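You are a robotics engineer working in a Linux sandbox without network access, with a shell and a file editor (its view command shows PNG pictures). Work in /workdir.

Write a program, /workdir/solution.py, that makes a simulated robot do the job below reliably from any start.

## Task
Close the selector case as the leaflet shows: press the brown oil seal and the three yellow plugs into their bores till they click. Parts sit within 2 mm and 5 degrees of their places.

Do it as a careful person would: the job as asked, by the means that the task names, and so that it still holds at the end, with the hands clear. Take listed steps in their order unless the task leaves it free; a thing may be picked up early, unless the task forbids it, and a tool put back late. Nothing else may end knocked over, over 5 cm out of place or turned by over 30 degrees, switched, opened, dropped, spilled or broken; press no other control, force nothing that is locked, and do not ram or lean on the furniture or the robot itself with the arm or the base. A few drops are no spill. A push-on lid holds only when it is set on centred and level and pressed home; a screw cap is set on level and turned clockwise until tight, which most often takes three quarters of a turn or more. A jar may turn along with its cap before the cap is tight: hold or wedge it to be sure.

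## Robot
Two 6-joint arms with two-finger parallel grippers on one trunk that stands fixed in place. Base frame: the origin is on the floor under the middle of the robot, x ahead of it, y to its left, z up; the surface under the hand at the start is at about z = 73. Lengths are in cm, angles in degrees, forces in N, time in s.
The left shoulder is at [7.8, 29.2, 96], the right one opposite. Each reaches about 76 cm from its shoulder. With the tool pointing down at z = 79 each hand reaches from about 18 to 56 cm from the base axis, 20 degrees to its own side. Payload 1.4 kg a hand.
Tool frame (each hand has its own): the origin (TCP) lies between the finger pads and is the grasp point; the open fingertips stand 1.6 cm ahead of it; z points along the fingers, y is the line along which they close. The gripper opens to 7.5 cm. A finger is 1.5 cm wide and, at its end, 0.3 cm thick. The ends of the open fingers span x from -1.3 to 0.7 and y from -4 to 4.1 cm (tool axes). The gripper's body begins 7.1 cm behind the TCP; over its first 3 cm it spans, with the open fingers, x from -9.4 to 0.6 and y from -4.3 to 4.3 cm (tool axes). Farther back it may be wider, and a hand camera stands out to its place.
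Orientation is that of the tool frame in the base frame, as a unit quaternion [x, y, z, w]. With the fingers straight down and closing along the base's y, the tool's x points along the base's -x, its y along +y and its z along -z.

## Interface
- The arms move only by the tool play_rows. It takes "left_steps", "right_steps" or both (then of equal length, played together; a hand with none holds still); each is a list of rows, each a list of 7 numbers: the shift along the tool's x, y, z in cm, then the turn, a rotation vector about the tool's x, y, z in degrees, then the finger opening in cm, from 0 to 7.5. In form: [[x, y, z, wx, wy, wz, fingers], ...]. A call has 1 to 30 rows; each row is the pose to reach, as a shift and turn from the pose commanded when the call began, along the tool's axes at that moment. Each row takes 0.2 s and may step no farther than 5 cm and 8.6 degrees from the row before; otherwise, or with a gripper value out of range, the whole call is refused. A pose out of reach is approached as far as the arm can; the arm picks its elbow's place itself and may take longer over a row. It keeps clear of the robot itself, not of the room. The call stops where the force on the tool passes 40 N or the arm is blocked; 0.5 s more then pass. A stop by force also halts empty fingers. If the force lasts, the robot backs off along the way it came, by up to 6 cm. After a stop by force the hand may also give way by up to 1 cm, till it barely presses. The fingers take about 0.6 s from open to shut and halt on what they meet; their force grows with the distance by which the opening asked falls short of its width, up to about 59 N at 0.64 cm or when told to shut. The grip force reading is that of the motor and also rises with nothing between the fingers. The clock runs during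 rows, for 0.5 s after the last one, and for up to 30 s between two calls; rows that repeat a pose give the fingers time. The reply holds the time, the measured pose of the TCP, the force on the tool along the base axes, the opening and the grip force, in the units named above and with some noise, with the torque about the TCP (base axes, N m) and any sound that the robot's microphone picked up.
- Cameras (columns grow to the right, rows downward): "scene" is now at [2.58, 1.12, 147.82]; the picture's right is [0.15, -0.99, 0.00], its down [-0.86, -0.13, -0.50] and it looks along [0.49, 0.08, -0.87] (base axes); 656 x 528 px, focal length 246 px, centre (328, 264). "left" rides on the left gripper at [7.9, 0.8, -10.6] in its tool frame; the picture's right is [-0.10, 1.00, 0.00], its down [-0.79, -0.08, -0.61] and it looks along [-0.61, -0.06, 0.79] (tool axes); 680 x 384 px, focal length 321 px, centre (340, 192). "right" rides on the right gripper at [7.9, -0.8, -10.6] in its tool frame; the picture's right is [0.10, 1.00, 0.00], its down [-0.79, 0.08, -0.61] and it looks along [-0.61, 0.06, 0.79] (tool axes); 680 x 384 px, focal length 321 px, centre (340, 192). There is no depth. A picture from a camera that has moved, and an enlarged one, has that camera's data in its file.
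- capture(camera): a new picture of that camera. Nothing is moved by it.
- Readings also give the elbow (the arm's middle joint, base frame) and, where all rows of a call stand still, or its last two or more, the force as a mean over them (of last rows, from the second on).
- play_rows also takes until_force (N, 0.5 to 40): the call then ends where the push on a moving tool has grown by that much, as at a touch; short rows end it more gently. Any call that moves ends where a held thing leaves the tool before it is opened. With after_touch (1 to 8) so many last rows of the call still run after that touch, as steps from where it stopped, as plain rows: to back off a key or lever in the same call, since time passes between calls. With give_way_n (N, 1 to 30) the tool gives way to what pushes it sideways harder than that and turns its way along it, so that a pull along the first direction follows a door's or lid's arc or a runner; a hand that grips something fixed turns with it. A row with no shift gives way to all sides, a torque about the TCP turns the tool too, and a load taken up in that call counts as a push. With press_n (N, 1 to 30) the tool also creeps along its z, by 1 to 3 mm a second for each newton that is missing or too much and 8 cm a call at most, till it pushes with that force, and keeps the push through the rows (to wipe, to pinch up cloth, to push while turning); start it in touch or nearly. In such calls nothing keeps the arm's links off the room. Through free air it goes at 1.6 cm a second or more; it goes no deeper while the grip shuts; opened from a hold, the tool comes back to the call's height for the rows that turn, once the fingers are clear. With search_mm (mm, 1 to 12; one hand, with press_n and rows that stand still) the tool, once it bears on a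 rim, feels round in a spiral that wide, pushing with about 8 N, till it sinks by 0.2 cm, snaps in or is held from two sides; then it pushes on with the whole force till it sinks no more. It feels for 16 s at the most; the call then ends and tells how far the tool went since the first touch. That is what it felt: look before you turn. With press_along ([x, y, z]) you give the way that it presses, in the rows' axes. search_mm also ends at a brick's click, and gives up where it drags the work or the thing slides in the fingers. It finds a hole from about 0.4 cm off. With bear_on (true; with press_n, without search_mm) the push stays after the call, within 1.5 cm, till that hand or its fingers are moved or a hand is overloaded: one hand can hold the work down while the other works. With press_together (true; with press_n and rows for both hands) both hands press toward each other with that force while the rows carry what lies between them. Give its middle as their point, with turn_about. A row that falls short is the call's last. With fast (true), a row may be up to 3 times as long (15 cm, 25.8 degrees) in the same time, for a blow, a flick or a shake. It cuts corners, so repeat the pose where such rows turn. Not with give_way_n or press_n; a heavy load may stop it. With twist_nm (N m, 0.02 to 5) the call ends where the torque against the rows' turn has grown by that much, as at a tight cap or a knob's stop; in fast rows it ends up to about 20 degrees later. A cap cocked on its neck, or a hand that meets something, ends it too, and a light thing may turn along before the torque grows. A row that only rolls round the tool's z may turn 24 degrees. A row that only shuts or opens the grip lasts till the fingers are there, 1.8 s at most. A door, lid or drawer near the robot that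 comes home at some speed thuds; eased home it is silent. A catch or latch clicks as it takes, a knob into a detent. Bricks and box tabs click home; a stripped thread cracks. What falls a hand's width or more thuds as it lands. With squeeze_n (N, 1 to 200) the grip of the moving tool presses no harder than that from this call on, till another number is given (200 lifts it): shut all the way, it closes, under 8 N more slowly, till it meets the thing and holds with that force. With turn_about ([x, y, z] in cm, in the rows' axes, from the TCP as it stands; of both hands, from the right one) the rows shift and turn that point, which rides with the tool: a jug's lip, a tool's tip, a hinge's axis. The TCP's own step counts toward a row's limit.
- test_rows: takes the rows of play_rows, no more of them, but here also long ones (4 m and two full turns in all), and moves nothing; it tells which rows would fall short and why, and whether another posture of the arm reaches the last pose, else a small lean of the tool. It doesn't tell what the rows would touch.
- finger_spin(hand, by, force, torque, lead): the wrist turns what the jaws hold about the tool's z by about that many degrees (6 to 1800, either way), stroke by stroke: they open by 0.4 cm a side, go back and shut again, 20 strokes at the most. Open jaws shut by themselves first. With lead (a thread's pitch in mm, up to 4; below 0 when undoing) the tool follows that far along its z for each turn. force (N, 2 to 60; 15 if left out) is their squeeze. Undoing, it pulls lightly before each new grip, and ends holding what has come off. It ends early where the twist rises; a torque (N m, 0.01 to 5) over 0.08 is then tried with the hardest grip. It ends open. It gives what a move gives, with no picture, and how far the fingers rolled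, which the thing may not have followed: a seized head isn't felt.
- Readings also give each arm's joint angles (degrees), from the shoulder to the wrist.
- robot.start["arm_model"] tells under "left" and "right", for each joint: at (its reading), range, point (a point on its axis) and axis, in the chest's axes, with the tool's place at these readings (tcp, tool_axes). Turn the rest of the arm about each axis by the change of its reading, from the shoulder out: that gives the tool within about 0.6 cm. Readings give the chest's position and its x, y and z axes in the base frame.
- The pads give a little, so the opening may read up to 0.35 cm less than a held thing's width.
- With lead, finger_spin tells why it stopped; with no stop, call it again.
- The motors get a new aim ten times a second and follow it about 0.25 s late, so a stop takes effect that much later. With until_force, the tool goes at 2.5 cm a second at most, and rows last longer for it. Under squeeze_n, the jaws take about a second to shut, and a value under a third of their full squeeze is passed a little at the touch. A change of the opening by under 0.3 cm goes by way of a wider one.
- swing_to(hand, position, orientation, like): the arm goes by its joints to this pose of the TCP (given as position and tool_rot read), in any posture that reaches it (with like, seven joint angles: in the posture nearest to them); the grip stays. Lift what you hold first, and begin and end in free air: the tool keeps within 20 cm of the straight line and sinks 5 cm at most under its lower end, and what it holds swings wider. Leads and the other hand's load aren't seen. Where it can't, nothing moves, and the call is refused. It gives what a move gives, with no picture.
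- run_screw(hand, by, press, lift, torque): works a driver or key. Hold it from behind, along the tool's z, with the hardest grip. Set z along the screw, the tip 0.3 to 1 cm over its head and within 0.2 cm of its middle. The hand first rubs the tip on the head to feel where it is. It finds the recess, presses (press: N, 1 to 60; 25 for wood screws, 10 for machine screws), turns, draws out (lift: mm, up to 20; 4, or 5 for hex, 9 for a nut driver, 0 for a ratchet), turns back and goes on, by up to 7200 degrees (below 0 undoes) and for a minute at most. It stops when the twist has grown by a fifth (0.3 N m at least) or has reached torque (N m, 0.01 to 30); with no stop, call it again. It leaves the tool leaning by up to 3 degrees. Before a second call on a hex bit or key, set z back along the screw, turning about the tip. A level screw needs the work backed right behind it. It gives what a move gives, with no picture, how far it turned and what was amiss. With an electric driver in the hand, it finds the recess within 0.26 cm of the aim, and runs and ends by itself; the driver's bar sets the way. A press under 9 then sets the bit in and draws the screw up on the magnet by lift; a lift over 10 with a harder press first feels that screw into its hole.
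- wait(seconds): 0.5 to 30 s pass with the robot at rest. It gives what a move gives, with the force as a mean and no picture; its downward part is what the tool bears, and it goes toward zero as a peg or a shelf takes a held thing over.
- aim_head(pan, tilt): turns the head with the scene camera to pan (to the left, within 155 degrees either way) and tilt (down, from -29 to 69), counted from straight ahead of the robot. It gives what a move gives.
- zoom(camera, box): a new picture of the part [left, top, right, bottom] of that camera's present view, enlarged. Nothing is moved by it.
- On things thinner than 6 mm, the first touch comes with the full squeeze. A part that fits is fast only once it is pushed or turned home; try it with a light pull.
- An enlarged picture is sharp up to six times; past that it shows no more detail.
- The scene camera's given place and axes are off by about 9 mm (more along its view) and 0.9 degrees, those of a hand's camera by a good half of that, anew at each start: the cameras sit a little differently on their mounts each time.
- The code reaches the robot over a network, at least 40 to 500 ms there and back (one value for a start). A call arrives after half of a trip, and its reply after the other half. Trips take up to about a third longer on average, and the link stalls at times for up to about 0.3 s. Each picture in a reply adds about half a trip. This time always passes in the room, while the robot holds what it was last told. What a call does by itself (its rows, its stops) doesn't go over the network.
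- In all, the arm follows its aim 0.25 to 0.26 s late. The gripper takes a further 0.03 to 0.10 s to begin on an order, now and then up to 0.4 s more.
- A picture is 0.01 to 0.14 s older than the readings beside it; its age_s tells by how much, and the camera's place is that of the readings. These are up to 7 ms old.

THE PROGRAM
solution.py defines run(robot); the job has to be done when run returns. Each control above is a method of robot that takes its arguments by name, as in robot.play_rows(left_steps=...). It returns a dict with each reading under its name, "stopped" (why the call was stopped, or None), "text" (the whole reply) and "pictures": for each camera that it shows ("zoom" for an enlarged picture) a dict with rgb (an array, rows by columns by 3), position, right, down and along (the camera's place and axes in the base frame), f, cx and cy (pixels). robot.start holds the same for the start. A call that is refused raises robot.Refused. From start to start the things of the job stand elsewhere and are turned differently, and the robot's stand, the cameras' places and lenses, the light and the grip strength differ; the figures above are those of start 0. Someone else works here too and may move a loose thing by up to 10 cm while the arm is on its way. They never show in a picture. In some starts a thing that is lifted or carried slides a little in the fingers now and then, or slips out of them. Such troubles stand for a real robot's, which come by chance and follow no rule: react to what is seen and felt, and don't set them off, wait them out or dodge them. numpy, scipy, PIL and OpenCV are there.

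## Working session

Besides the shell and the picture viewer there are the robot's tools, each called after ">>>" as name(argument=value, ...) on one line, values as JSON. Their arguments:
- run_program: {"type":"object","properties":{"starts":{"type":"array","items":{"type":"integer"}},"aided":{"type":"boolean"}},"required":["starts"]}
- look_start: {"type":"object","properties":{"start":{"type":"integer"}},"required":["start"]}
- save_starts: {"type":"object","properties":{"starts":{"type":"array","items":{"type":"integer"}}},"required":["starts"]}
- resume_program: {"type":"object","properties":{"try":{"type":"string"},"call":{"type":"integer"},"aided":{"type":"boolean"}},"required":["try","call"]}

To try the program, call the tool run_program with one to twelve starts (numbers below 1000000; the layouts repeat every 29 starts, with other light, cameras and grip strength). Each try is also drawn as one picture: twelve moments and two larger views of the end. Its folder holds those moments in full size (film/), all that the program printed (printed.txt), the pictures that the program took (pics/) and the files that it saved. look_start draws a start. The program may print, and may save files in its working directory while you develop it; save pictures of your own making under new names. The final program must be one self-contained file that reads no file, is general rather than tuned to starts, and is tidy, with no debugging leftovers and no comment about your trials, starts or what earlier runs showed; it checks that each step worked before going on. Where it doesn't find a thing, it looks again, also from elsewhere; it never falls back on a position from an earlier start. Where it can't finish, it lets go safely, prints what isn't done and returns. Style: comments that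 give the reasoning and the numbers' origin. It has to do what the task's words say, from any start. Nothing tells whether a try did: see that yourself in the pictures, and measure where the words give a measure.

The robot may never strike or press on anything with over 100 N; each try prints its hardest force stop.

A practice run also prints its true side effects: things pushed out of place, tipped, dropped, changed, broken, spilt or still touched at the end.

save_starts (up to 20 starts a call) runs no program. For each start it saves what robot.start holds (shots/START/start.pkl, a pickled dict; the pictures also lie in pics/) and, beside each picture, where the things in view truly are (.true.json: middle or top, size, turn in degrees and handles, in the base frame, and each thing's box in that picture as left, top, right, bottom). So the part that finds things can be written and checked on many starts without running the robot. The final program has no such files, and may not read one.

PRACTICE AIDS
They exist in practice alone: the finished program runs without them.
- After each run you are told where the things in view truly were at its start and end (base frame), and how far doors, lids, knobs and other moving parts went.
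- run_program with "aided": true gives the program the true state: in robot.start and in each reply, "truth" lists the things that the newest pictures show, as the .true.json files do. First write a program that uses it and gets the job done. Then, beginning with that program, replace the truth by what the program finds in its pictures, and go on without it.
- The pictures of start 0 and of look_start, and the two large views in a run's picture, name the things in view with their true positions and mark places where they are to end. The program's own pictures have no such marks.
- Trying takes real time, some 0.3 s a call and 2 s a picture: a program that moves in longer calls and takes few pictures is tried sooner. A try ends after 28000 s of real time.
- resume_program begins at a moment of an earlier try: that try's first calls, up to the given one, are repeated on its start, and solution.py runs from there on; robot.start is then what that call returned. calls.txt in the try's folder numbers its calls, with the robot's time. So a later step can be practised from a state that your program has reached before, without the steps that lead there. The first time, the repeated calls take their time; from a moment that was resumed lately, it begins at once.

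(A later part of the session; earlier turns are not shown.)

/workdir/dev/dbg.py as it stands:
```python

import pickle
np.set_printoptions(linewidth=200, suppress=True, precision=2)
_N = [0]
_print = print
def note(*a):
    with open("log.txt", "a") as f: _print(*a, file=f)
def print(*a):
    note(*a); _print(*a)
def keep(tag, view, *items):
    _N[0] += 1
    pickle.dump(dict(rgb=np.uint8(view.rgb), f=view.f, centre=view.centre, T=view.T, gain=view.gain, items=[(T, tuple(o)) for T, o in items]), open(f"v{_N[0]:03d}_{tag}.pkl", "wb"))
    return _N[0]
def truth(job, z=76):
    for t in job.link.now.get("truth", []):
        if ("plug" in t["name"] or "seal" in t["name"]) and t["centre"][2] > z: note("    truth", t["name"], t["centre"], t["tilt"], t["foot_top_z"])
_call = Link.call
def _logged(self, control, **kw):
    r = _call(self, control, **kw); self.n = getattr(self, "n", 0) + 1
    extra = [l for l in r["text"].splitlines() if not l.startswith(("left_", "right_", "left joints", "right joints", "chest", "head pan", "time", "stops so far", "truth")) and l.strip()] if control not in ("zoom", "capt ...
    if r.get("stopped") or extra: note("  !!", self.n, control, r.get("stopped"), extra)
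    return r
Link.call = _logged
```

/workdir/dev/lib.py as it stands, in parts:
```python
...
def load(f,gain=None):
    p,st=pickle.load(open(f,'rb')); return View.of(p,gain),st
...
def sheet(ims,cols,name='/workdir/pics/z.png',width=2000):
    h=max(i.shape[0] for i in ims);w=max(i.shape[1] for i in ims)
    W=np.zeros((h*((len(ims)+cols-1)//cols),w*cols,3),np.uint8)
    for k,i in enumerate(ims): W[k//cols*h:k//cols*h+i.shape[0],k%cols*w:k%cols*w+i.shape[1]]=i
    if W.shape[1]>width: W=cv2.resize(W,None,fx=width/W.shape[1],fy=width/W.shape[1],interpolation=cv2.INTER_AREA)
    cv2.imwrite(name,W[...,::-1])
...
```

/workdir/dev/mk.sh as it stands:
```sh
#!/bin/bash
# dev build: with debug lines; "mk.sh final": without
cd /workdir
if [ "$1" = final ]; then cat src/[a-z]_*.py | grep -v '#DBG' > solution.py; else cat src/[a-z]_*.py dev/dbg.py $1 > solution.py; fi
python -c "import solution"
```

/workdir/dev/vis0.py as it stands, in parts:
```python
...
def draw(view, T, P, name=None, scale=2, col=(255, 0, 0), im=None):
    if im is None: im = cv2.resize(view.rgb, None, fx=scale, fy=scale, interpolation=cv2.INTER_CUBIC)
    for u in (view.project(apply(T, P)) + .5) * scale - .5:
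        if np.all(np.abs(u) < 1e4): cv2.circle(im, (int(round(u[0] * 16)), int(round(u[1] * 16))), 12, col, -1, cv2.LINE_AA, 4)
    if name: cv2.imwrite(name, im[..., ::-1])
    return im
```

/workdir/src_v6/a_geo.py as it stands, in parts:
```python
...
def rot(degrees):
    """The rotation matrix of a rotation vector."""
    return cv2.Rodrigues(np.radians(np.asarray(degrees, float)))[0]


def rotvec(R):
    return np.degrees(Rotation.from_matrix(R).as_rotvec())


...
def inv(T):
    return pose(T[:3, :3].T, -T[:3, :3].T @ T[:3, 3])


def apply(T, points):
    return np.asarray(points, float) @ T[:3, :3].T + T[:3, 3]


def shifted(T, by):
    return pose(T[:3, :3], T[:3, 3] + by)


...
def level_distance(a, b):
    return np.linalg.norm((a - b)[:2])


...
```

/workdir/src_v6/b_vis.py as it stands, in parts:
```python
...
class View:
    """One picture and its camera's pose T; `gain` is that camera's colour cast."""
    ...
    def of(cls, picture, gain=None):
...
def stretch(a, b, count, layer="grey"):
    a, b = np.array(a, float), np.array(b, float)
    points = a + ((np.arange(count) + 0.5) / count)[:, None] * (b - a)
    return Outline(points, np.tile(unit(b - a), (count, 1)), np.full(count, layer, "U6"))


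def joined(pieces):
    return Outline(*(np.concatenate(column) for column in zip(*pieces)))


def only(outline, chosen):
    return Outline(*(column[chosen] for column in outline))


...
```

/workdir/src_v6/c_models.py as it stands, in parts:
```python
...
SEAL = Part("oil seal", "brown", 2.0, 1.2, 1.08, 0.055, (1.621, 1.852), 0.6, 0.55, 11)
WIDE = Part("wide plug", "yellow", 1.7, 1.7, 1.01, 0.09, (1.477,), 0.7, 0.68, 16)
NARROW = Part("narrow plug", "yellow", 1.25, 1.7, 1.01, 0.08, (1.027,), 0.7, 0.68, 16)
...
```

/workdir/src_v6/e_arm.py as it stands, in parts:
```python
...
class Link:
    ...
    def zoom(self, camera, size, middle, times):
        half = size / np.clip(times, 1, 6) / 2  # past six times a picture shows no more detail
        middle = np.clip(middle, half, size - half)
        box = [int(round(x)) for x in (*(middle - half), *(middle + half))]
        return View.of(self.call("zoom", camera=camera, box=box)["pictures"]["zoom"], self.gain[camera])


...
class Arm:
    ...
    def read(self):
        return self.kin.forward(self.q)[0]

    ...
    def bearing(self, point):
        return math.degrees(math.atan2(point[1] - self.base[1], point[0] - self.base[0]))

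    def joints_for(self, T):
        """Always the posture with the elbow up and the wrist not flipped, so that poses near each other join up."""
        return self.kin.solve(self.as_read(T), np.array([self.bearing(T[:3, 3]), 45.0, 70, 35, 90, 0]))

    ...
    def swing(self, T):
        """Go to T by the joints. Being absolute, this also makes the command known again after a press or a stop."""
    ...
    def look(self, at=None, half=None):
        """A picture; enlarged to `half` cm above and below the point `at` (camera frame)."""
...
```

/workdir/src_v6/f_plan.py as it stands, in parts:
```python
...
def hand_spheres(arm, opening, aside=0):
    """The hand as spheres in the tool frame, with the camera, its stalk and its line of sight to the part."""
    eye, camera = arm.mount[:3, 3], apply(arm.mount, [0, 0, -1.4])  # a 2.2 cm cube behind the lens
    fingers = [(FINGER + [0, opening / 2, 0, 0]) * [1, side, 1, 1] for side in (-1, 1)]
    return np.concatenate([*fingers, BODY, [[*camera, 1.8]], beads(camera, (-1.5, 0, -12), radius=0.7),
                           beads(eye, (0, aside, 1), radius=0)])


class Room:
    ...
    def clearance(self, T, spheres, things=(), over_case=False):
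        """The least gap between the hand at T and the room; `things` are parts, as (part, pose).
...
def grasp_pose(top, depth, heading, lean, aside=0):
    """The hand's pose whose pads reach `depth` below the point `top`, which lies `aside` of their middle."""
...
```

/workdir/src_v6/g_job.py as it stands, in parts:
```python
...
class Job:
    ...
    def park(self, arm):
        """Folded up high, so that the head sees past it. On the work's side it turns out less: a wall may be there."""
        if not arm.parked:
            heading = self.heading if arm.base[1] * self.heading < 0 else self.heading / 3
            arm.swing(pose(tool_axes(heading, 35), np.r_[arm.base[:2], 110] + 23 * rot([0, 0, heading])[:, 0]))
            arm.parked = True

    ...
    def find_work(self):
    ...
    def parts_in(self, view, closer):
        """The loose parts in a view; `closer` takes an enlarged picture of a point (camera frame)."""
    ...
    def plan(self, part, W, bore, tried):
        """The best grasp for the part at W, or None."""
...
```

```bash
cd /workdir/dev; cat ../runs/037_start20/pics/085_zoom.json; cat > t20.py <<'EOF'
from lib import *
for _f in ['/workdir/src/g_job.py']: exec(compile(open(_f).read(),_f,'exec'))
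note=print
def keep(*a): return 0
def pic(run,name):
    d=json.load(open(f'/workdir/runs/{run}/pics/{name}.json'))
    d['rgb']=cv2.imread(f'/workdir/runs/{run}/pics/{name}.png')[...,::-1]
    return d
if __name__=='__main__':
    ims=[]
    for run in ('037_start20','037_start26'):
        fs=sorted(glob.glob(f'/workdir/runs/{run}/pics/*zoom.json'))
        for f in fs:
            d=json.load(open(f)); print(run,os.path.basename(f),{k:d[k] for k in d if k in('f','focal','camera','focal_px')})
EOF
python t20.py | head -130
```

```text
{"position": [1.64, 4.5, 148.24], "right": [0.5852, -0.8109, 0.0], "down": [-0.6805, -0.4911, -0.5439], "along": [0.441, 0.3183, -0.8392], "f": 560.2, "cx": 328.0, "cy": 264.0, "age_s": 0.044}037_start20 007_zoom.json {'f': 560.2}
037_start20 008_zoom.json {'f': 560.2}
037_start20 009_zoom.json {'f': 1731.7}
037_start20 010_zoom.json {'f': 1731.7}
037_start20 012_zoom.json {'f': 1731.7}
037_start20 013_zoom.json {'f': 1721.2}
037_start20 025_zoom.json {'f': 809.8}
037_start20 029_zoom.json {'f': 664.6}
037_start20 032_zoom.json {'f': 633.7}
037_start20 034_zoom.json {'f': 634.5}
037_start20 037_zoom.json {'f': 769.3}
037_start20 039_zoom.json {'f': 762.2}
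037_start20 043_zoom.json {'f': 764.6}
037_start20 047_zoom.json {'f': 755.2}
037_start20 051_zoom.json {'f': 764.6}
037_start20 055_zoom.json {'f': 769.3}
037_start20 063_zoom.json {'f': 946.9}
037_start20 080_zoom.json {'f': 992.7}
037_start20 085_zoom.json {'f': 560.2}
037_start20 086_zoom.json {'f': 1731.7}
037_start20 087_zoom.json {'f': 1721.2}
037_start20 089_zoom.json {'f': 1721.2}
037_start20 092_zoom.json {'f': 560.2}
037_start20 093_zoom.json {'f': 1721.2}
037_start20 094_zoom.json {'f': 1731.7}
037_start20 095_zoom.json {'f': 1731.7}
037_start20 098_zoom.json {'f': 560.2}
037_start20 099_zoom.json {'f': 1731.7}
037_start20 100_zoom.json {'f': 1731.7}
037_start20 101_zoom.json {'f': 1731.7}
037_start20 106_zoom.json {'f': 1183.6}
037_start20 110_zoom.json {'f': 1206.8}
037_start20 111_zoom.json {'f': 1004.5}
037_start20 116_zoom.json {'f': 1217.8}
037_start20 117_zoom.json {'f': 1033.1}
037_start20 118_zoom.json {'f': 1295.7}
037_start20 126_zoom.json {'f': 1023.4}
037_start20 132_zoom.json {'f': 560.2}
037_start20 133_zoom.json {'f': 1721.2}
037_start20 134_zoom.json {'f': 1731.7}
037_start20 138_zoom.json {'f': 560.2}
037_start20 139_zoom.json {'f': 1721.2}
037_start20 140_zoom.json {'f': 1721.2}
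037_start20 141_zoom.json {'f': 1721.2}
037_start20 142_zoom.json {'f': 560.2}
037_start20 143_zoom.json {'f': 1721.2}
037_start20 145_zoom.json {'f': 1721.2}
037_start20 146_zoom.json {'f': 1721.2}
037_start20 148_zoom.json {'f': 560.2}
037_start20 149_zoom.json {'f': 1721.2}
037_start20 150_zoom.json {'f': 1721.2}
037_start20 152_zoom.json {'f': 1721.2}
037_start20 154_zoom.json {'f': 560.2}
037_start20 155_zoom.json {'f': 1731.7}
037_start20 156_zoom.json {'f': 1731.7}
037_start20 157_zoom.json {'f': 1731.7}
037_start20 162_zoom.json {'f': 1195.1}
037_start20 167_zoom.json {'f': 1206.8}
037_start20 168_zoom.json {'f': 1000.8}
037_start20 172_zoom.json {'f': 1224.6}
037_start20 173_zoom.json {'f': 1034.4}
037_start20 174_zoom.json {'f': 1295.7}
037_start20 182_zoom.json {'f': 1023.4}
037_start20 187_zoom.json {'f': 560.2}
037_start20 188_zoom.json {'f': 1721.2}
037_start20 190_zoom.json {'f': 1731.7}
037_start20 193_zoom.json {'f': 560.2}
037_start20 194_zoom.json {'f': 1721.2}
037_start20 195_zoom.json {'f': 1721.2}
037_start20 196_zoom.json {'f': 1721.2}
037_start26 007_zoom.json {'f': 561.3}
037_start26 008_zoom.json {'f': 561.3}
037_start26 009_zoom.json {'f': 1735.3}
037_start26 010_zoom.json {'f': 1735.3}
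037_start26 011_zoom.json {'f': 1735.3}
037_start26 012_zoom.json {'f': 1735.3}
037_start26 024_zoom.json {'f': 843.1}
037_start26 028_zoom.json {'f': 658.3}
037_start26 030_zoom.json {'f': 628.0}
037_start26 033_zoom.json {'f': 759.5}
037_start26 035_zoom.json {'f': 759.5}
037_start26 039_zoom.json {'f': 759.8}
037_start26 042_zoom.json {'f': 754.3}
037_start26 046_zoom.json {'f': 759.5}
037_start26 049_zoom.json {'f': 759.5}
037_start26 053_zoom.json {'f': 759.8}
037_start26 061_zoom.json {'f': 931.5}
037_start26 075_zoom.json {'f': 992.7}
037_start26 079_zoom.json {'f': 561.3}
037_start26 080_zoom.json {'f': 1735.3}
037_start26 081_zoom.json {'f': 1735.3}
037_start26 083_zoom.json {'f': 1735.3}
037_start26 086_zoom.json {'f': 561.3}
037_start26 087_zoom.json {'f': 1735.3}
037_start26 088_zoom.json {'f': 1724.8}
037_start26 089_zoom.json {'f': 1724.8}
037_start26 092_zoom.json {'f': 561.3}
037_start26 093_zoom.json {'f': 1735.3}
037_start26 094_zoom.json {'f': 1735.3}
037_start26 095_zoom.json {'f': 1735.3}
037_start26 103_zoom.json {'f': 984.8}
037_start26 108_zoom.json {'f': 1289.8}
037_start26 116_zoom.json {'f': 1013.9}
037_start26 121_zoom.json {'f': 561.3}
037_start26 122_zoom.json {'f': 1735.3}
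037_start26 123_zoom.json {'f': 1735.3}
037_start26 127_zoom.json {'f': 561.3}
037_start26 128_zoom.json {'f': 1735.3}
037_start26 129_zoom.json {'f': 1735.3}
037_start26 130_zoom.json {'f': 1735.3}
037_start26 131_zoom.json {'f': 561.3}
037_start26 133_zoom.json {'f': 1735.3}
037_start26 134_zoom.json {'f': 1735.3}
037_start26 135_zoom.json {'f': 1735.3}
037_start26 138_zoom.json {'f': 561.3}
037_start26 139_zoom.json {'f': 1724.8}
037_start26 140_zoom.json {'f': 1735.3}
037_start26 141_zoom.json {'f': 1724.8}
037_start26 144_zoom.json {'f': 561.3}
037_start26 145_zoom.json {'f': 1735.3}
037_start26 146_zoom.json {'f': 1735.3}
037_start26 147_zoom.json {'f': 1735.3}
037_start26 155_zoom.json {'f': 976.9}
037_start26 159_zoom.json {'f': 1282.2}
037_start26 167_zoom.json {'f': 1017.3}
037_start26 172_zoom.json {'f': 561.3}
037_start26 173_zoom.json {'f': 1724.8}
037_start26 174_zoom.json {'f': 1735.3}
037_start26 178_zoom.json {'f': 561.3}
037_start26 179_zoom.json {'f': 1724.8}
```

```bash
cd /workdir/dev; python - <<'EOF'
from t20 import *
ims=[]
for run,ns in (('037_start20',(85,132,142,148)),('037_start26',(79,121,127,131))):
    for n in ns:
        im=pic(run,f'{n:03d}_zoom')['rgb'].copy(); cv2.putText(im,f'{run} {n}',(5,20),0,0.7,(0,255,0),2); ims.append(im)
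sheet(ims,4,width=2400)
EOF
```

```text
(no output)
```

View /workdir/pics/z.png

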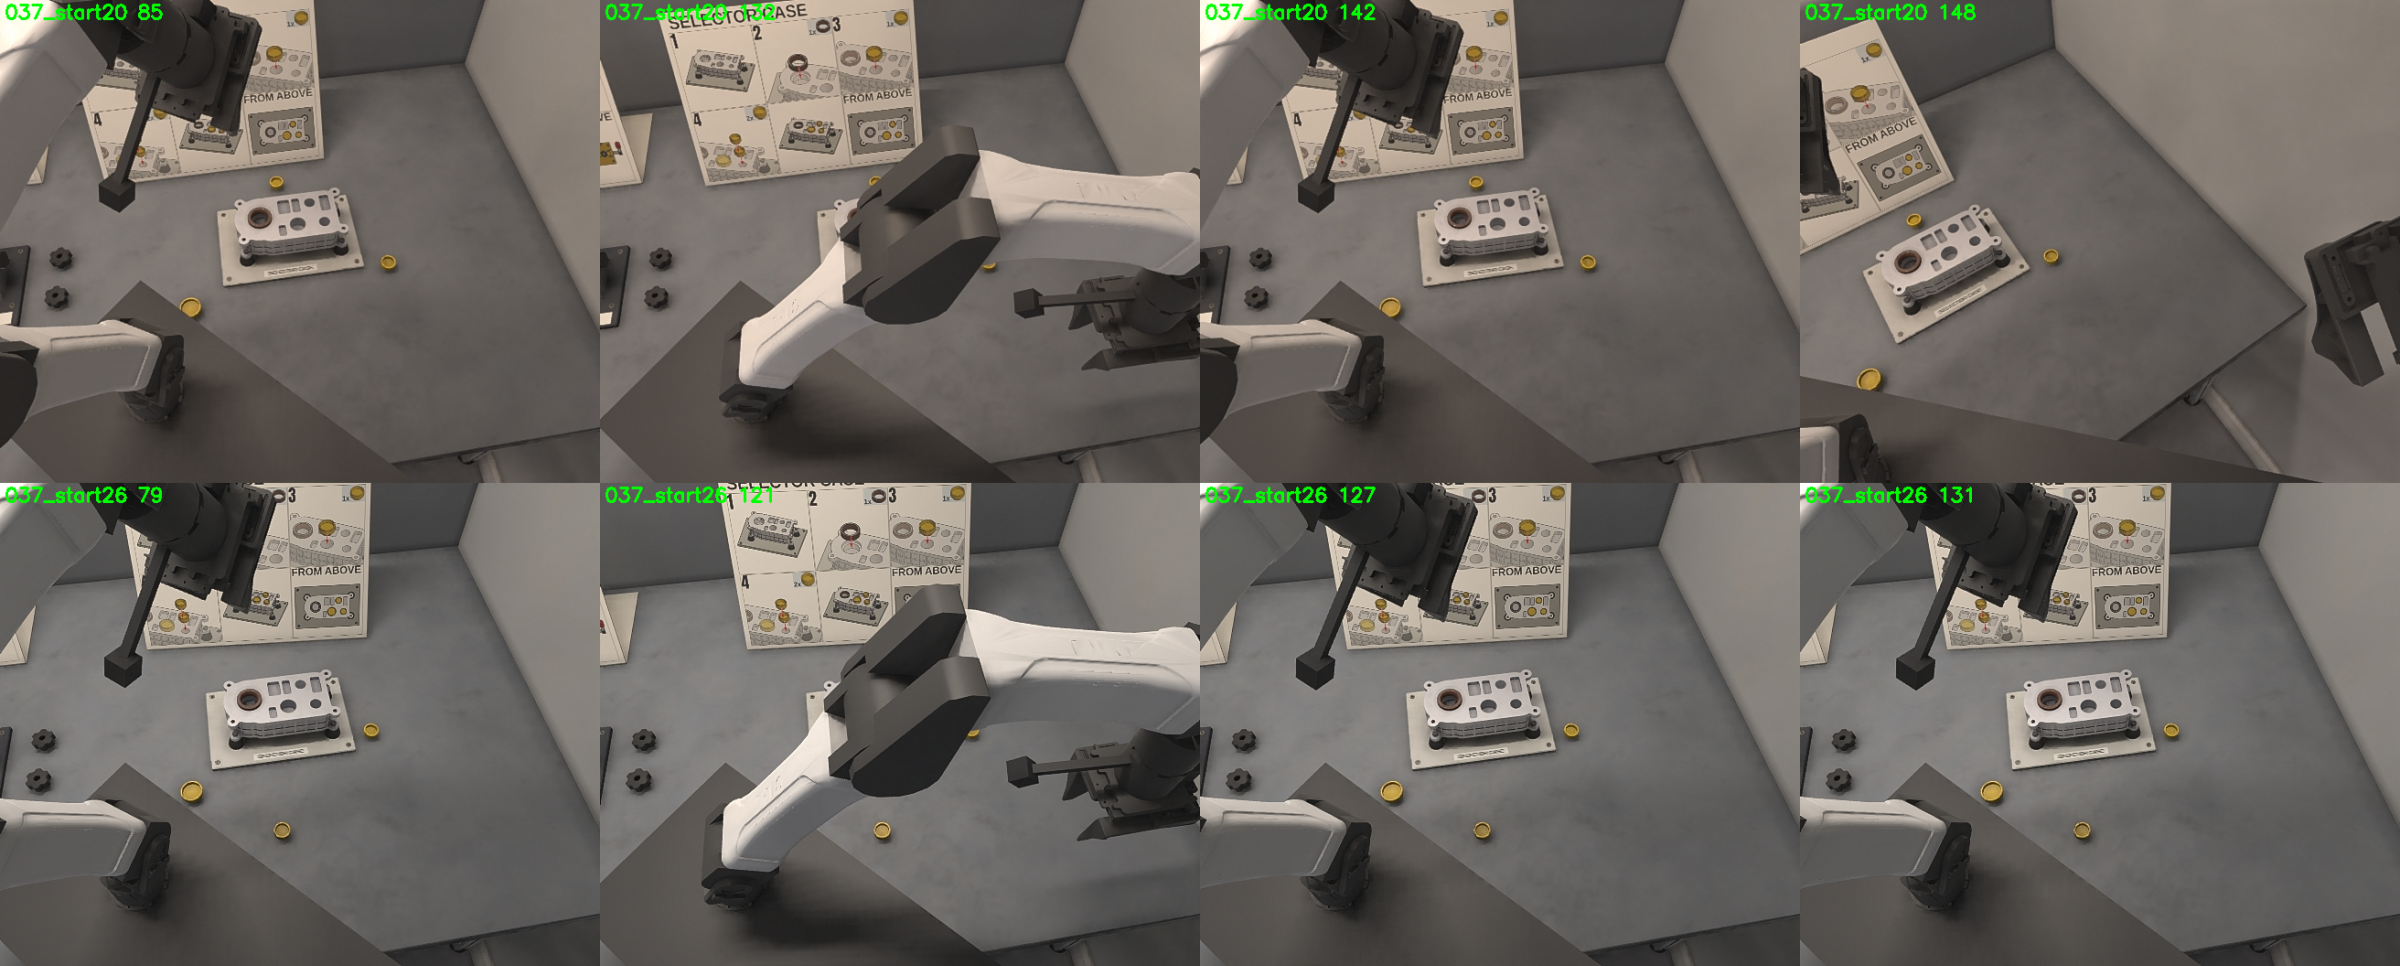

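```bash
cd /workdir/dev; cat > t21.py <<'EOF'
from t20 import *
class R:
    class Refused(Exception): pass
def setup(s,run=None):
    run=run or f'037_start{s}'
    r=R(); r.start=pickle.load(open(f'../shots/{s}/start.pkl','rb'))
    job=Job(r)
    fs=sorted(glob.glob(f'/workdir/runs/{run}/pics/*zoom.json'))
    v=View.of(pic(run,os.path.basename(fs[0])[:-5]),job.link.gain['scene'])
    job.overview=lambda turn=0: v
    job.find_work()
    return job,v
if __name__=='__main__':
  for s in map(int,sys.argv[1:]):
    job,v=setup(s)
    print(s,'case',job.case[:3,3],'leaflet',job.room.leaflet[:3,3], 'bases',[a.base for a in job.arms])
    print(job.arms[0].kin.limits.T)
    job.loose=job.parts_in(v,lambda at:v)
    for part,W in job.loose: print(part.name,W[:3,3],apply(inv(job.case),W[:3,3]))
    for part,W in job.loose:
        g=job.plan(part,W,{SEAL:'seal',WIDE:'wide',NARROW:'far'}[part],[])
        print(part.name, g and (g.cost,g.arm.side,g.heading,g.lean,g.aside,g.direct))
EOF
python t21.py 20 26
```

```text
leaflet 0.92 [-12.02  17.04  -6.6 ] case [40.45 34.39 80.5 ] [  0.     0.   -45.25]
20 case [40.45 34.39 80.5 ] leaflet [44.59 55.52 73.  ] bases [array([ 6.  , 30.  , 91.92]), array([  6.  , -30.  ,  91.92])]
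[[-148.  -88.    2.  -88.    2. -118.]
 [ 173.  118.  175.   88.  178.  118.]]
scene 0 narrow plug 0.86 [51.18 46.11 70.41] in case [-1.03 12.39 -5.8 ]
scene 0 oil seal 0.54 [27.79 55.07 71.75] in case [-23.04   3.87  -6.3 ]
scene 0 narrow plug 0.96 [48.02 18.49 70.76] in case [15.51 -7.95 -5.8 ]
scene 0 wide plug 0.66 [20.56 41.04 71.42] in case [-18.18 -11.08  -5.8 ]
narrow plug [48.52 43.85 74.7 ] [-1.03 12.39 -5.8 ]
oil seal [26.97 53.48 74.2 ] [-23.04   3.87  -6.3 ]
narrow plug [45.72 17.78 74.7 ] [15.51 -7.95 -5.8 ]
wide plug [19.77 39.5  74.7 ] [-18.18 -11.08  -5.8 ]
plan left h -12 lean 26 aside 0.0 direct cost 1.4 gap 2.3 elbow 102
narrow plug (np.float64(1.4471954086352508), 'left', -11.961124989323878, 26, 0, True)
plan left h 73 lean 26 aside 0.0 direct cost 1.1 gap 2.0 elbow 140
oil seal (np.float64(1.1481675868195915), 'left', 73.23127701209802, 26, 0, True)
plan left h -32 lean 26 aside 0.0 direct cost 0.9 gap 2.1 elbow 114
narrow plug (np.float64(0.9155907260735465), 'left', -32.098839221705205, 26, 0, True)
wide plug None
leaflet 0.90 [-2.02 18.06 -6.61] case [39.47 36.26 80.5 ] [ -0.    -0.   -44.42]
26 case [39.47 36.26 80.5 ] leaflet [51.26 51.11 73.  ] bases [array([ 6.01, 29.99, 91.9 ]), array([  6.01, -30.01,  91.9 ])]
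[[-148.  -88.    2.  -88.    2. -118.]
 [ 173.  118.  175.   88.  178.  118.]]
scene 0 wide plug 0.80 [20.59 40.21 72.71] in case [-15.97 -11.4   -5.8 ]
scene 0 narrow plug 0.93 [24.22 24.56 72.08] in case [ -2.81 -20.05  -5.8 ]
wide plug [20.08 39.3  74.7 ] [-15.97 -11.4   -5.8 ]
narrow plug [23.44 23.91 74.7 ] [ -2.81 -20.05  -5.8 ]
wide plug None
plan left h -24 lean -26 aside 0.0  cost 8.6 gap 2.0 elbow 119
narrow plug (np.float64(8.551235926788102), 'left', -24.24710231843209, -26, 0, False)
```

```bash
cd /workdir/dev; cat > t22.py <<'EOF'
from t21 import *
job,v=setup(20)
part=WIDE
for top in ([20,40,74.7],[21.3,38.2,74.7]):
  top=np.array(top); print(top)
  for arm in job.arms:
    b=arm.bearing(top); print(arm.side,b,level_distance(top,arm.base))
    hand=hand_spheres(arm,5.4)
    for lean in range(-70,71,10):
        row=[]
        for h in range(-180,180,15):
            T=grasp_pose(top,part.grip,h,lean)
            gap=job.room.clearance(T,hand)
            q=arm.joints_for(T)
            if q is None: row.append('   . ' if gap>-1.9 else '     ')
            else: row.append(f'{gap:4.1f}'+('!' if np.any(np.abs(q-arm.kin.limits.T)<4) or q[2]<30 else ' '))
        print(f'{lean:4d}',''.join(row))
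    print('    ',''.join(f'{h:4d} ' for h in range(-180,180,15)))
EOF
python t22.py
```

```text
leaflet 0.92 [-12.02  17.04  -6.6 ] case [40.45 34.39 80.5 ] [  0.     0.   -45.25]
[20.  40.  74.7]
left 35.53767779197438 17.204650534085253
 -70                -3.8 -3.8 -1.9  0.5  1.6  0.3 -0.7 -2.6 -6.9 -5.8!        .    .    .  2.1! 0.7 -0.7 -1.5 -2.5           
 -60                -3.9 -3.6 -2.7 -1.7  1.5  0.3 -0.7 -2.4 -5.1 -5.1 -2.6 -0.4  1.2  2.3  0.8 -0.8 -1.1 -1.8 -2.7           
 -50                     -5.9!-5.9 -1.8  0.3  0.3 -0.8 -1.4 -3.9 -3.4 -1.3 -0.8  0.6  1.2  0.3  0.0 -1.4 -1.6 -2.4           
 -40                          -5.7 -1.8 -0.7  0.4  0.6 -1.6 -2.6 -1.9 -0.8  1.0  1.0  0.4 -0.7 -0.7 -1.1 -2.1 -2.8           
 -30                          -4.8!-1.8 -1.3 -0.2 -0.0 -1.5 -1.0 -1.0 -0.6  0.4 -0.0 -0.2 -1.3 -1.5 -1.5 -2.3 -3.3           
 -20                          -4.1!-2.1 -1.7 -0.7 -0.7 -1.0 -1.2 -1.5 -1.5 -1.4 -1.0 -0.7 -1.7 -2.1 -2.4 -3.2 -4.5           
 -10                               -2.3 -2.1 -1.5 -1.6 -2.5 -2.7 -3.0 -3.0 -2.7 -2.5 -1.5 -2.1 -2.3 -3.5 -4.9 -5.5           
   0                               -2.3 -2.3 -2.2 -2.3 -3.2 -3.3 -3.3 -3.3 -3.3 -3.3 -2.7 -2.4 -2.3 -2.9 -4.0 -4.7           
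  10                                    -2.4 -2.2 -2.2 -2.7 -4.1 -4.1 -4.1 -4.1 -4.1 -4.1 -3.9 -2.7 -3.2 -3.6 -3.7           
  20                                    -2.6!-2.4 -2.4 -3.2 -4.6 -4.6 -4.6 -4.6 -4.6 -4.6 -4.3 -2.7 -3.3 -3.5 -3.4           
  30                                         -2.8 -3.3 -3.6 -4.2 -4.2!                    -2.8!-3.7 -3.7 -3.7 -3.7!          
  40         .                                    -4.4 -4.4 -4.4                               -3.3 -3.3 -3.3!               
  50         .    .    .                               -5.3 -5.3                               -3.3 -3.2!        .    .      
  60              .    .    .                                                             -4.8!-3.5!        .    .           
  70         .    .    .    .                                                                               .    .    .    . 
     -180 -165 -150 -135 -120 -105  -90  -75  -60  -45  -30  -15    0   15   30   45   60   75   90  105  120  135  150  165 
right 78.69006752597979 71.386273190299
 -70                                  .    .    .    .                        .    .    .    .    .    .    .                
 -60                                  .    .    .    .                        .    .    .    .    .    .    .                
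 -50                                  .    .    .    .    .              .    .    .    .    .    .    .    .                
 -40                                  .    .    .    .    .         .    .    .    .    .    .    .    .                     
 -30                                  .    .    .    .    .    .    .    .    .    .    .    .    .    .                     
 -20                                       .    .    .    .    .    .    .    .    .    .    .                               
 -10                                            .                                  .    .                                    
   0                                                                                                                         
  10                                                                                                                         
  20                                                                                                                         
  30                                                                                                                         
  40         .                                                                                                               
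  50         .    .    .                                                                                         .    .      
  60              .    .    .                                                        -6.0 -4.8 -3.5         .    .           
  70    .    .    .    .    .                                                   -6.6 -6.6 -5.9 -3.5 -2.4    .    .    .      
     -180 -165 -150 -135 -120 -105  -90  -75  -60  -45  -30  -15    0   15   30   45   60   75   90  105  120  135  150  165 
[21.3 38.2 74.7]
left 28.188981074573785 17.35885940953495
 -70                -3.8 -2.8 -0.6  1.5  1.1  0.4 -0.7 -2.6 -6.7!                  .  1.0! 1.4  0.3 -1.7 -2.5 -2.8           
 -60                -3.9 -2.7 -2.7 -0.4  1.1  0.4 -0.7 -2.1 -5.1 -6.2 -4.3 -0.7 -0.5  1.0  1.4  0.3 -1.1 -2.1 -3.2           
 -50                     -5.9 -5.1 -0.5  0.8  0.6 -0.8 -1.0 -3.7 -4.7 -3.2 -0.8 -0.8  1.0  0.8  0.3 -0.5 -2.3 -3.4           
 -40                          -4.6 -0.7  0.3  0.7  0.9 -1.5 -2.7 -2.6 -2.7 -0.7  0.8  0.7  0.3 -0.7 -1.2 -2.4 -3.6           
 -30                          -3.7 -1.2 -0.2 -0.1  1.0 -1.4 -2.3 -2.3 -2.6 -0.6  0.8 -0.1 -0.2 -1.2 -2.5 -3.6 -5.1 -6.3      
 -20                          -2.9 -1.2 -0.7 -0.7  0.0 -1.0 -1.3 -1.3 -1.3 -0.4 -0.1 -0.7 -0.7 -1.2 -2.9 -4.7 -6.3 -6.8      
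 -10                          -2.2 -1.3 -0.9 -1.0 -1.0 -1.5 -1.9 -2.2 -2.2 -1.8 -1.5 -1.0 -1.0 -1.3 -2.2 -3.7 -4.9 -5.5      
   0                               -1.5 -1.2 -2.4 -2.4 -2.7 -3.3 -3.3 -3.3 -3.2 -2.7 -2.4 -2.1 -1.4 -2.3 -2.7 -3.6 -4.3      
  10                               -2.1!-1.5 -1.5 -2.5 -4.1 -4.1 -4.1 -4.1 -4.1 -4.1 -4.1 -2.6 -2.1 -3.0 -3.7 -3.7 -3.7!     
  20                                    -1.8 -1.9 -3.2 -3.8 -4.6 -4.6 -4.6 -4.6 -4.6 -4.6 -3.0 -2.4 -3.2 -3.2 -3.2           
  30    .    .                             . -1.9 -3.4 -4.2 -4.2 -4.2!               -3.3!-2.3 -2.4 -3.0 -3.3              . 
  40              .    .                          -3.6 -4.3 -4.4!                         -2.0!-2.4 -2.6         .    .      
  50              .    .    .                          -5.3 -5.3!                         -2.8!-2.4         .    .    .      
  60                   .    .    .                          -6.6                          -3.7         .    .    .           
  70         .    .    .    .    .                                                   -6.6!             .    .    .    .    . 
     -180 -165 -150 -135 -120 -105  -90  -75  -60  -45  -30  -15    0   15   30   45   60   75   90  105  120  135  150  165 
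right 77.3556050588172 69.89513573919147
 -70                                  .    .    .    .                             .    .    .    .    .                     
 -60                                  .    .    .    .                        .    .    .    .    .    .    .                
 -50                                  .    .    .    .    .                   .    .    .    .    .    .    .                
 -40                                  .    .    .    .    .                   .    .    .    .    .    .                     
 -30                                  .    .    .    .    .                   .    .    .    .    .                          
 -20                                  .    .    .    .    .    .    .    .    .    .    .    .    .                          
 -10                                  .    .    .    .                        .    .    .    .    .                          
   0                                  .                                                      .    .                          
  10                                       .                                                 .                               
  20                                       .                                                 .                               
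  30    .    .                             .                                                 .                             . 
  40         .    .    .                                                                                         .    .      
  50         .    .    .    .                                                             -2.8!             .    .    .      
  60              .    .    .    .                                              -6.5!-5.4 -3.7 -2.4 -1.6    .    .           
  70         .    .    .    .    .                                              -6.6 -6.6 -4.8 -2.4 -1.1  0.4!   .    .    . 
     -180 -165 -150 -135 -120 -105  -90  -75  -60  -45  -30  -15    0   15   30   45   60   75   90  105  120  135  150  165 
```

```bash
cd /workdir/dev; cat > x8.py <<'EOF'

def run(robot):
    job = Job(robot)
    for arm in job.arms: job.park(arm)
    arm = job.arms[0]
    top = np.array([20, 40, 74.7])
    for h, lean in ((15, -50), (0, -40), (-70, -40), (15, -30), (15, 0), (-75, -20), (-75, 0), (100, 0), (-45, -60)):
        T = grasp_pose(top, 0.68, h, lean)
        out = rot([0, 0, 0]) @ [8, 0, 8]
        try:
            arm.swing(shifted(T, out))
        except Trouble as e:
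            print(h, lean, e); continue
        steps = [inv(arm.command) @ shifted(T, out * k / 16) for k in range(15, -6, -1)]
        steps = [[*map(float, D[:3, 3]), *map(float, rotvec(D[:3, :3])), 5.4] for D in steps]
        r = robot.test_rows(left_steps=steps)
        print(h, lean, [k for k in r if k not in ("text",)], r["text"])
        arm.look()
EOF
./mk.sh dev/x8.py
```

```text
(no output)
```

>>> run_program(starts=[20], aided=true)

```text
start 20: the program ran to its end; ended at 37 s after 33 calls; force stops 1, the hardest at 40 N; side effects: none; picture: runs/039_start20/film.png
truly, at the start (base frame, cm): oil seal middle [27.2, 54.1, 73.6], turned 16.0 degrees; wide bore plug middle [20.0, 40.0, 73.8], turned 0.0 degrees; narrow bore plug middle [48.6, 44.5, 73.8], turned 32.0 degrees; narrow bore plug middle [45.9, 18.6, 73.8], turned 134.0 degrees; leaflet middle [51.2, 62.7, 86.3], turned -45.0 degrees; star knob middle [8.6, 59.0, 74.0], turned -45.0 degrees
truly, at the end (base frame, cm): oil seal middle [27.2, 54.1, 73.6], turned 16.0 degrees; wide bore plug middle [20.0, 40.0, 73.8], turned 0.0 degrees; narrow bore plug middle [48.6, 44.5, 73.8], turned 32.0 degrees; narrow bore plug middle [45.9, 18.6, 73.8], turned 134.0 degrees; leaflet middle [51.2, 62.7, 86.3], turned -45.0 degrees; star knob middle [8.6, 59.0, 74.0], turned -45.0 degrees; star knob middle [13.9, 64.3, 74.0], turned -45.0 degrees
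15 -50 a pose is out of the left arm's reach
0 -40 ['stopped', 'every row is in reach', 'truth', 'pictures'] every row is in reach
-70 -40 ['stopped', 'left hand would fall short', 'truth', 'pictures'] left hand would fall short: row 15, 16, 17, 18, 19, 20, 21 (row 15: the arm would meet the robot's body; short by 0.8 cm and 0.0 degrees; another posture of the arm reaches the last pose)
15 -30 ['stopped', 'every row is in reach', 'truth', 'pictures'] every row is in reach
15 0 ['stopped', 'left hand would fall short', 'truth', 'pictures'] left hand would fall short: row 18, 19, 20, 21 (row 18: the arm would meet the robot's body; short by 1.0 cm and 0.0 degrees; no clear posture reaches the last pose from here; it does with the tool turned by [-8.0, 29.0, 0.0] degrees about the base axes)
-75 -20 ['stopped', 'left hand would fall short', 'truth', 'pictures'] left hand would fall short: row 13, 14, 15, 16, 17, 18, 19, 20, 21 (row 13: the arm would meet the robot's body; short by 0.9 cm and 0.0 degrees; no clear posture reaches the last pose from here; it does with the tool turned by [29.0, 8.0, 0.0] degrees about the base axes)
-75 0 ['stopped', 'left hand would fall short', 'truth', 'pictures'] left hand would fall short: row 12, 13, 14, 15, 16, 17, 18, 19, 20, 21 (row 12: the arm would meet the robot's body; short by 1.0 cm and 0.0 degrees; no clear posture reaches the last pose from here)
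100 0 ['stopped', 'left hand would fall short', 'truth', 'pictures'] left hand would fall short: row 10, 11, 12, 13, 14, 15, 16, 17, 18, 19, 20, 21 (row 10: the arm would meet the robot's body; short by 0.5 cm and 0.0 degrees; no clear posture reaches the last pose from here)
-45 -60 the left arm did not arrive: stopped (left hand): the force on the tool passed its limit at 40 N (the readings are from after the stop); the commanded pose is now the measured one
```

```bash
cd /workdir/dev; ls ../runs/039_start20/pics; python - <<'EOF'
from t20 import *
ims=[]
for f in sorted(glob.glob('/workdir/runs/039_start20/pics/*left.png'))[1:]:
    im=cv2.imread(f)[...,::-1].copy(); cv2.putText(im,os.path.basename(f),(5,20),0,0.7,(0,255,0),2); ims.append(im)
sheet(ims,3)
EOF
```

```text
000_left.json
000_left.png
000_right.json
000_right.png
000_scene.json
000_scene.png
009_left.json
009_left.png
014_left.json
014_left.png
019_left.json
019_left.png
023_left.json
023_left.png
028_left.json
028_left.png
033_left.json
033_left.png
037_left.json
037_left.png
```

View /workdir/pics/z.png

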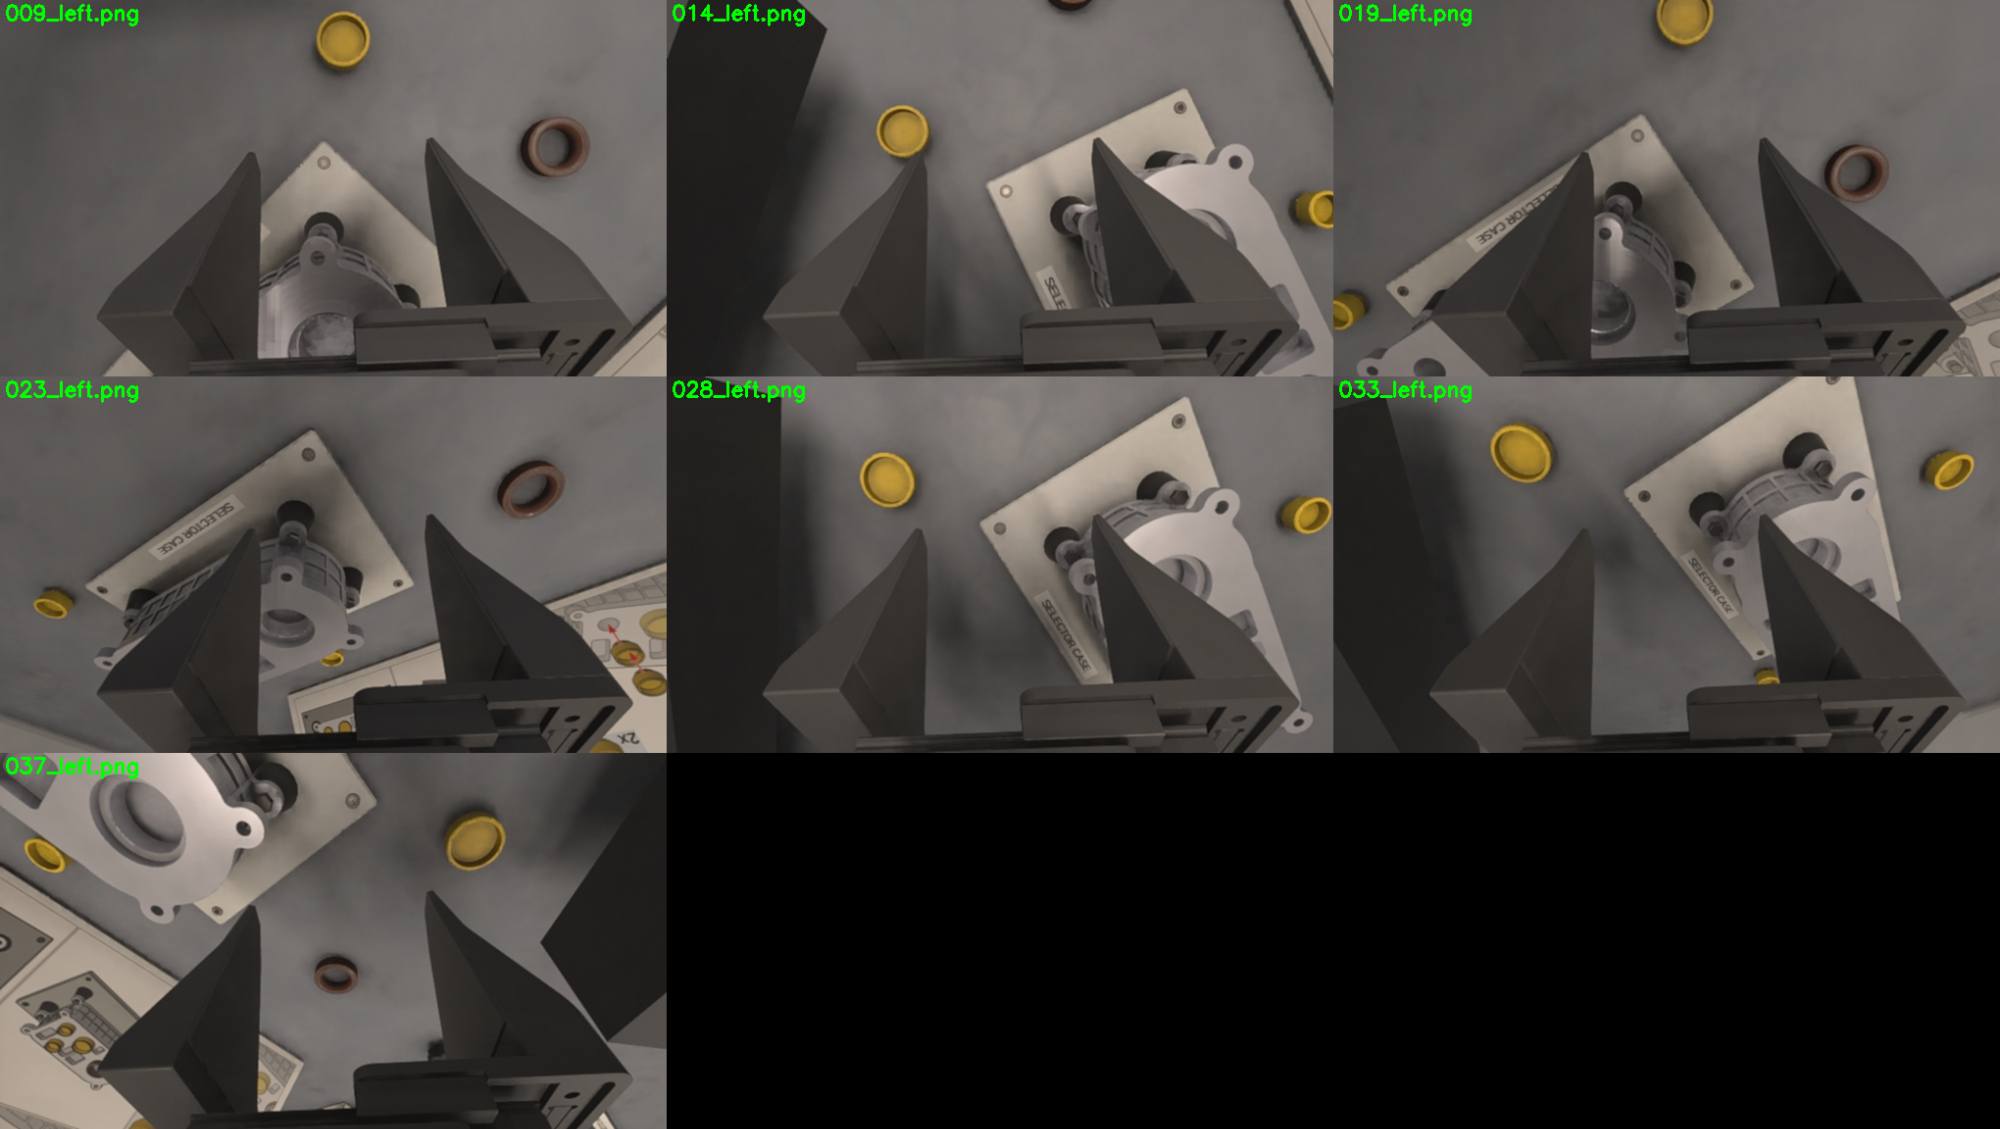

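View /workdir/runs/039_start20/film.png

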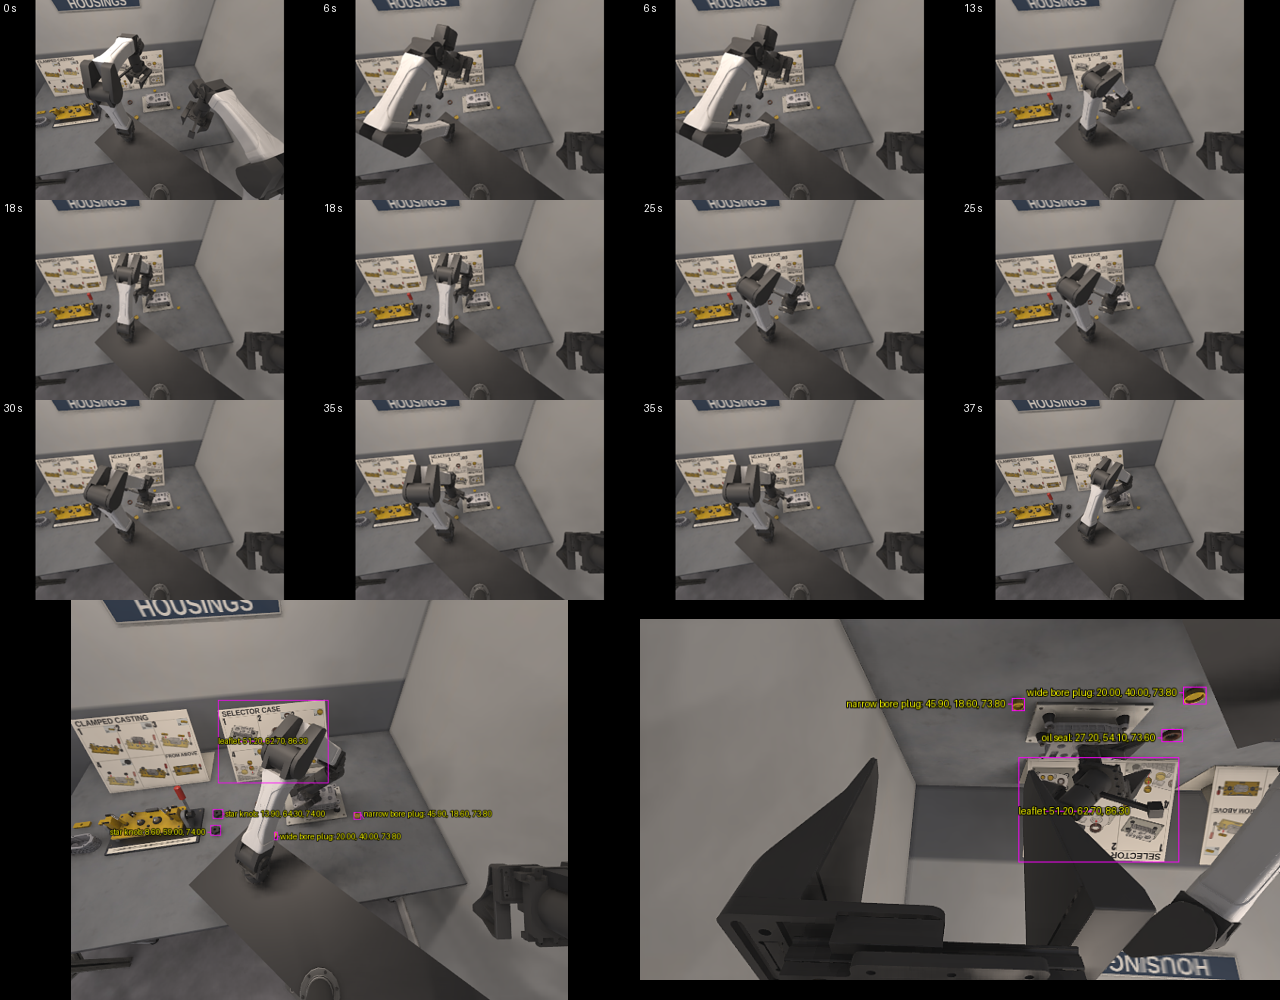

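```bash
cd /workdir/dev; python - <<'EOF'
from t20 import *
ims=[]
for run,n in (('039_start20','014_left'),('039_start20','037_left'),('039_start20','028_left'),('039_start20','033_left'),('039_start20','000_right'),('039_start20','000_left'),('037_start20','132_zoom'),('039_start20','000_scene')):
    d=pic(run,n); v=View.of(d); v.rgb=255*(v.rgb/255)**0.5
    box=[(16.5,-45,86),(16.5,45,86),(-6,45,86),(-6,-45,86),(16.5,-45,86)]
    o=joined([stretch(a,b,100) for a,b in zip(box,box[1:])])
    o2=o._replace(points=o.points-[0,0,3])
    items=[]
    for oo in (o,o2):
        ok=apply(inv(v.T),oo.points)[:,2]>1
        items.append((inv(v.T),only(oo,ok)))
    ims.append(draw(v,items))
sheet(ims,3)
EOF
```

```text
(no output)
```

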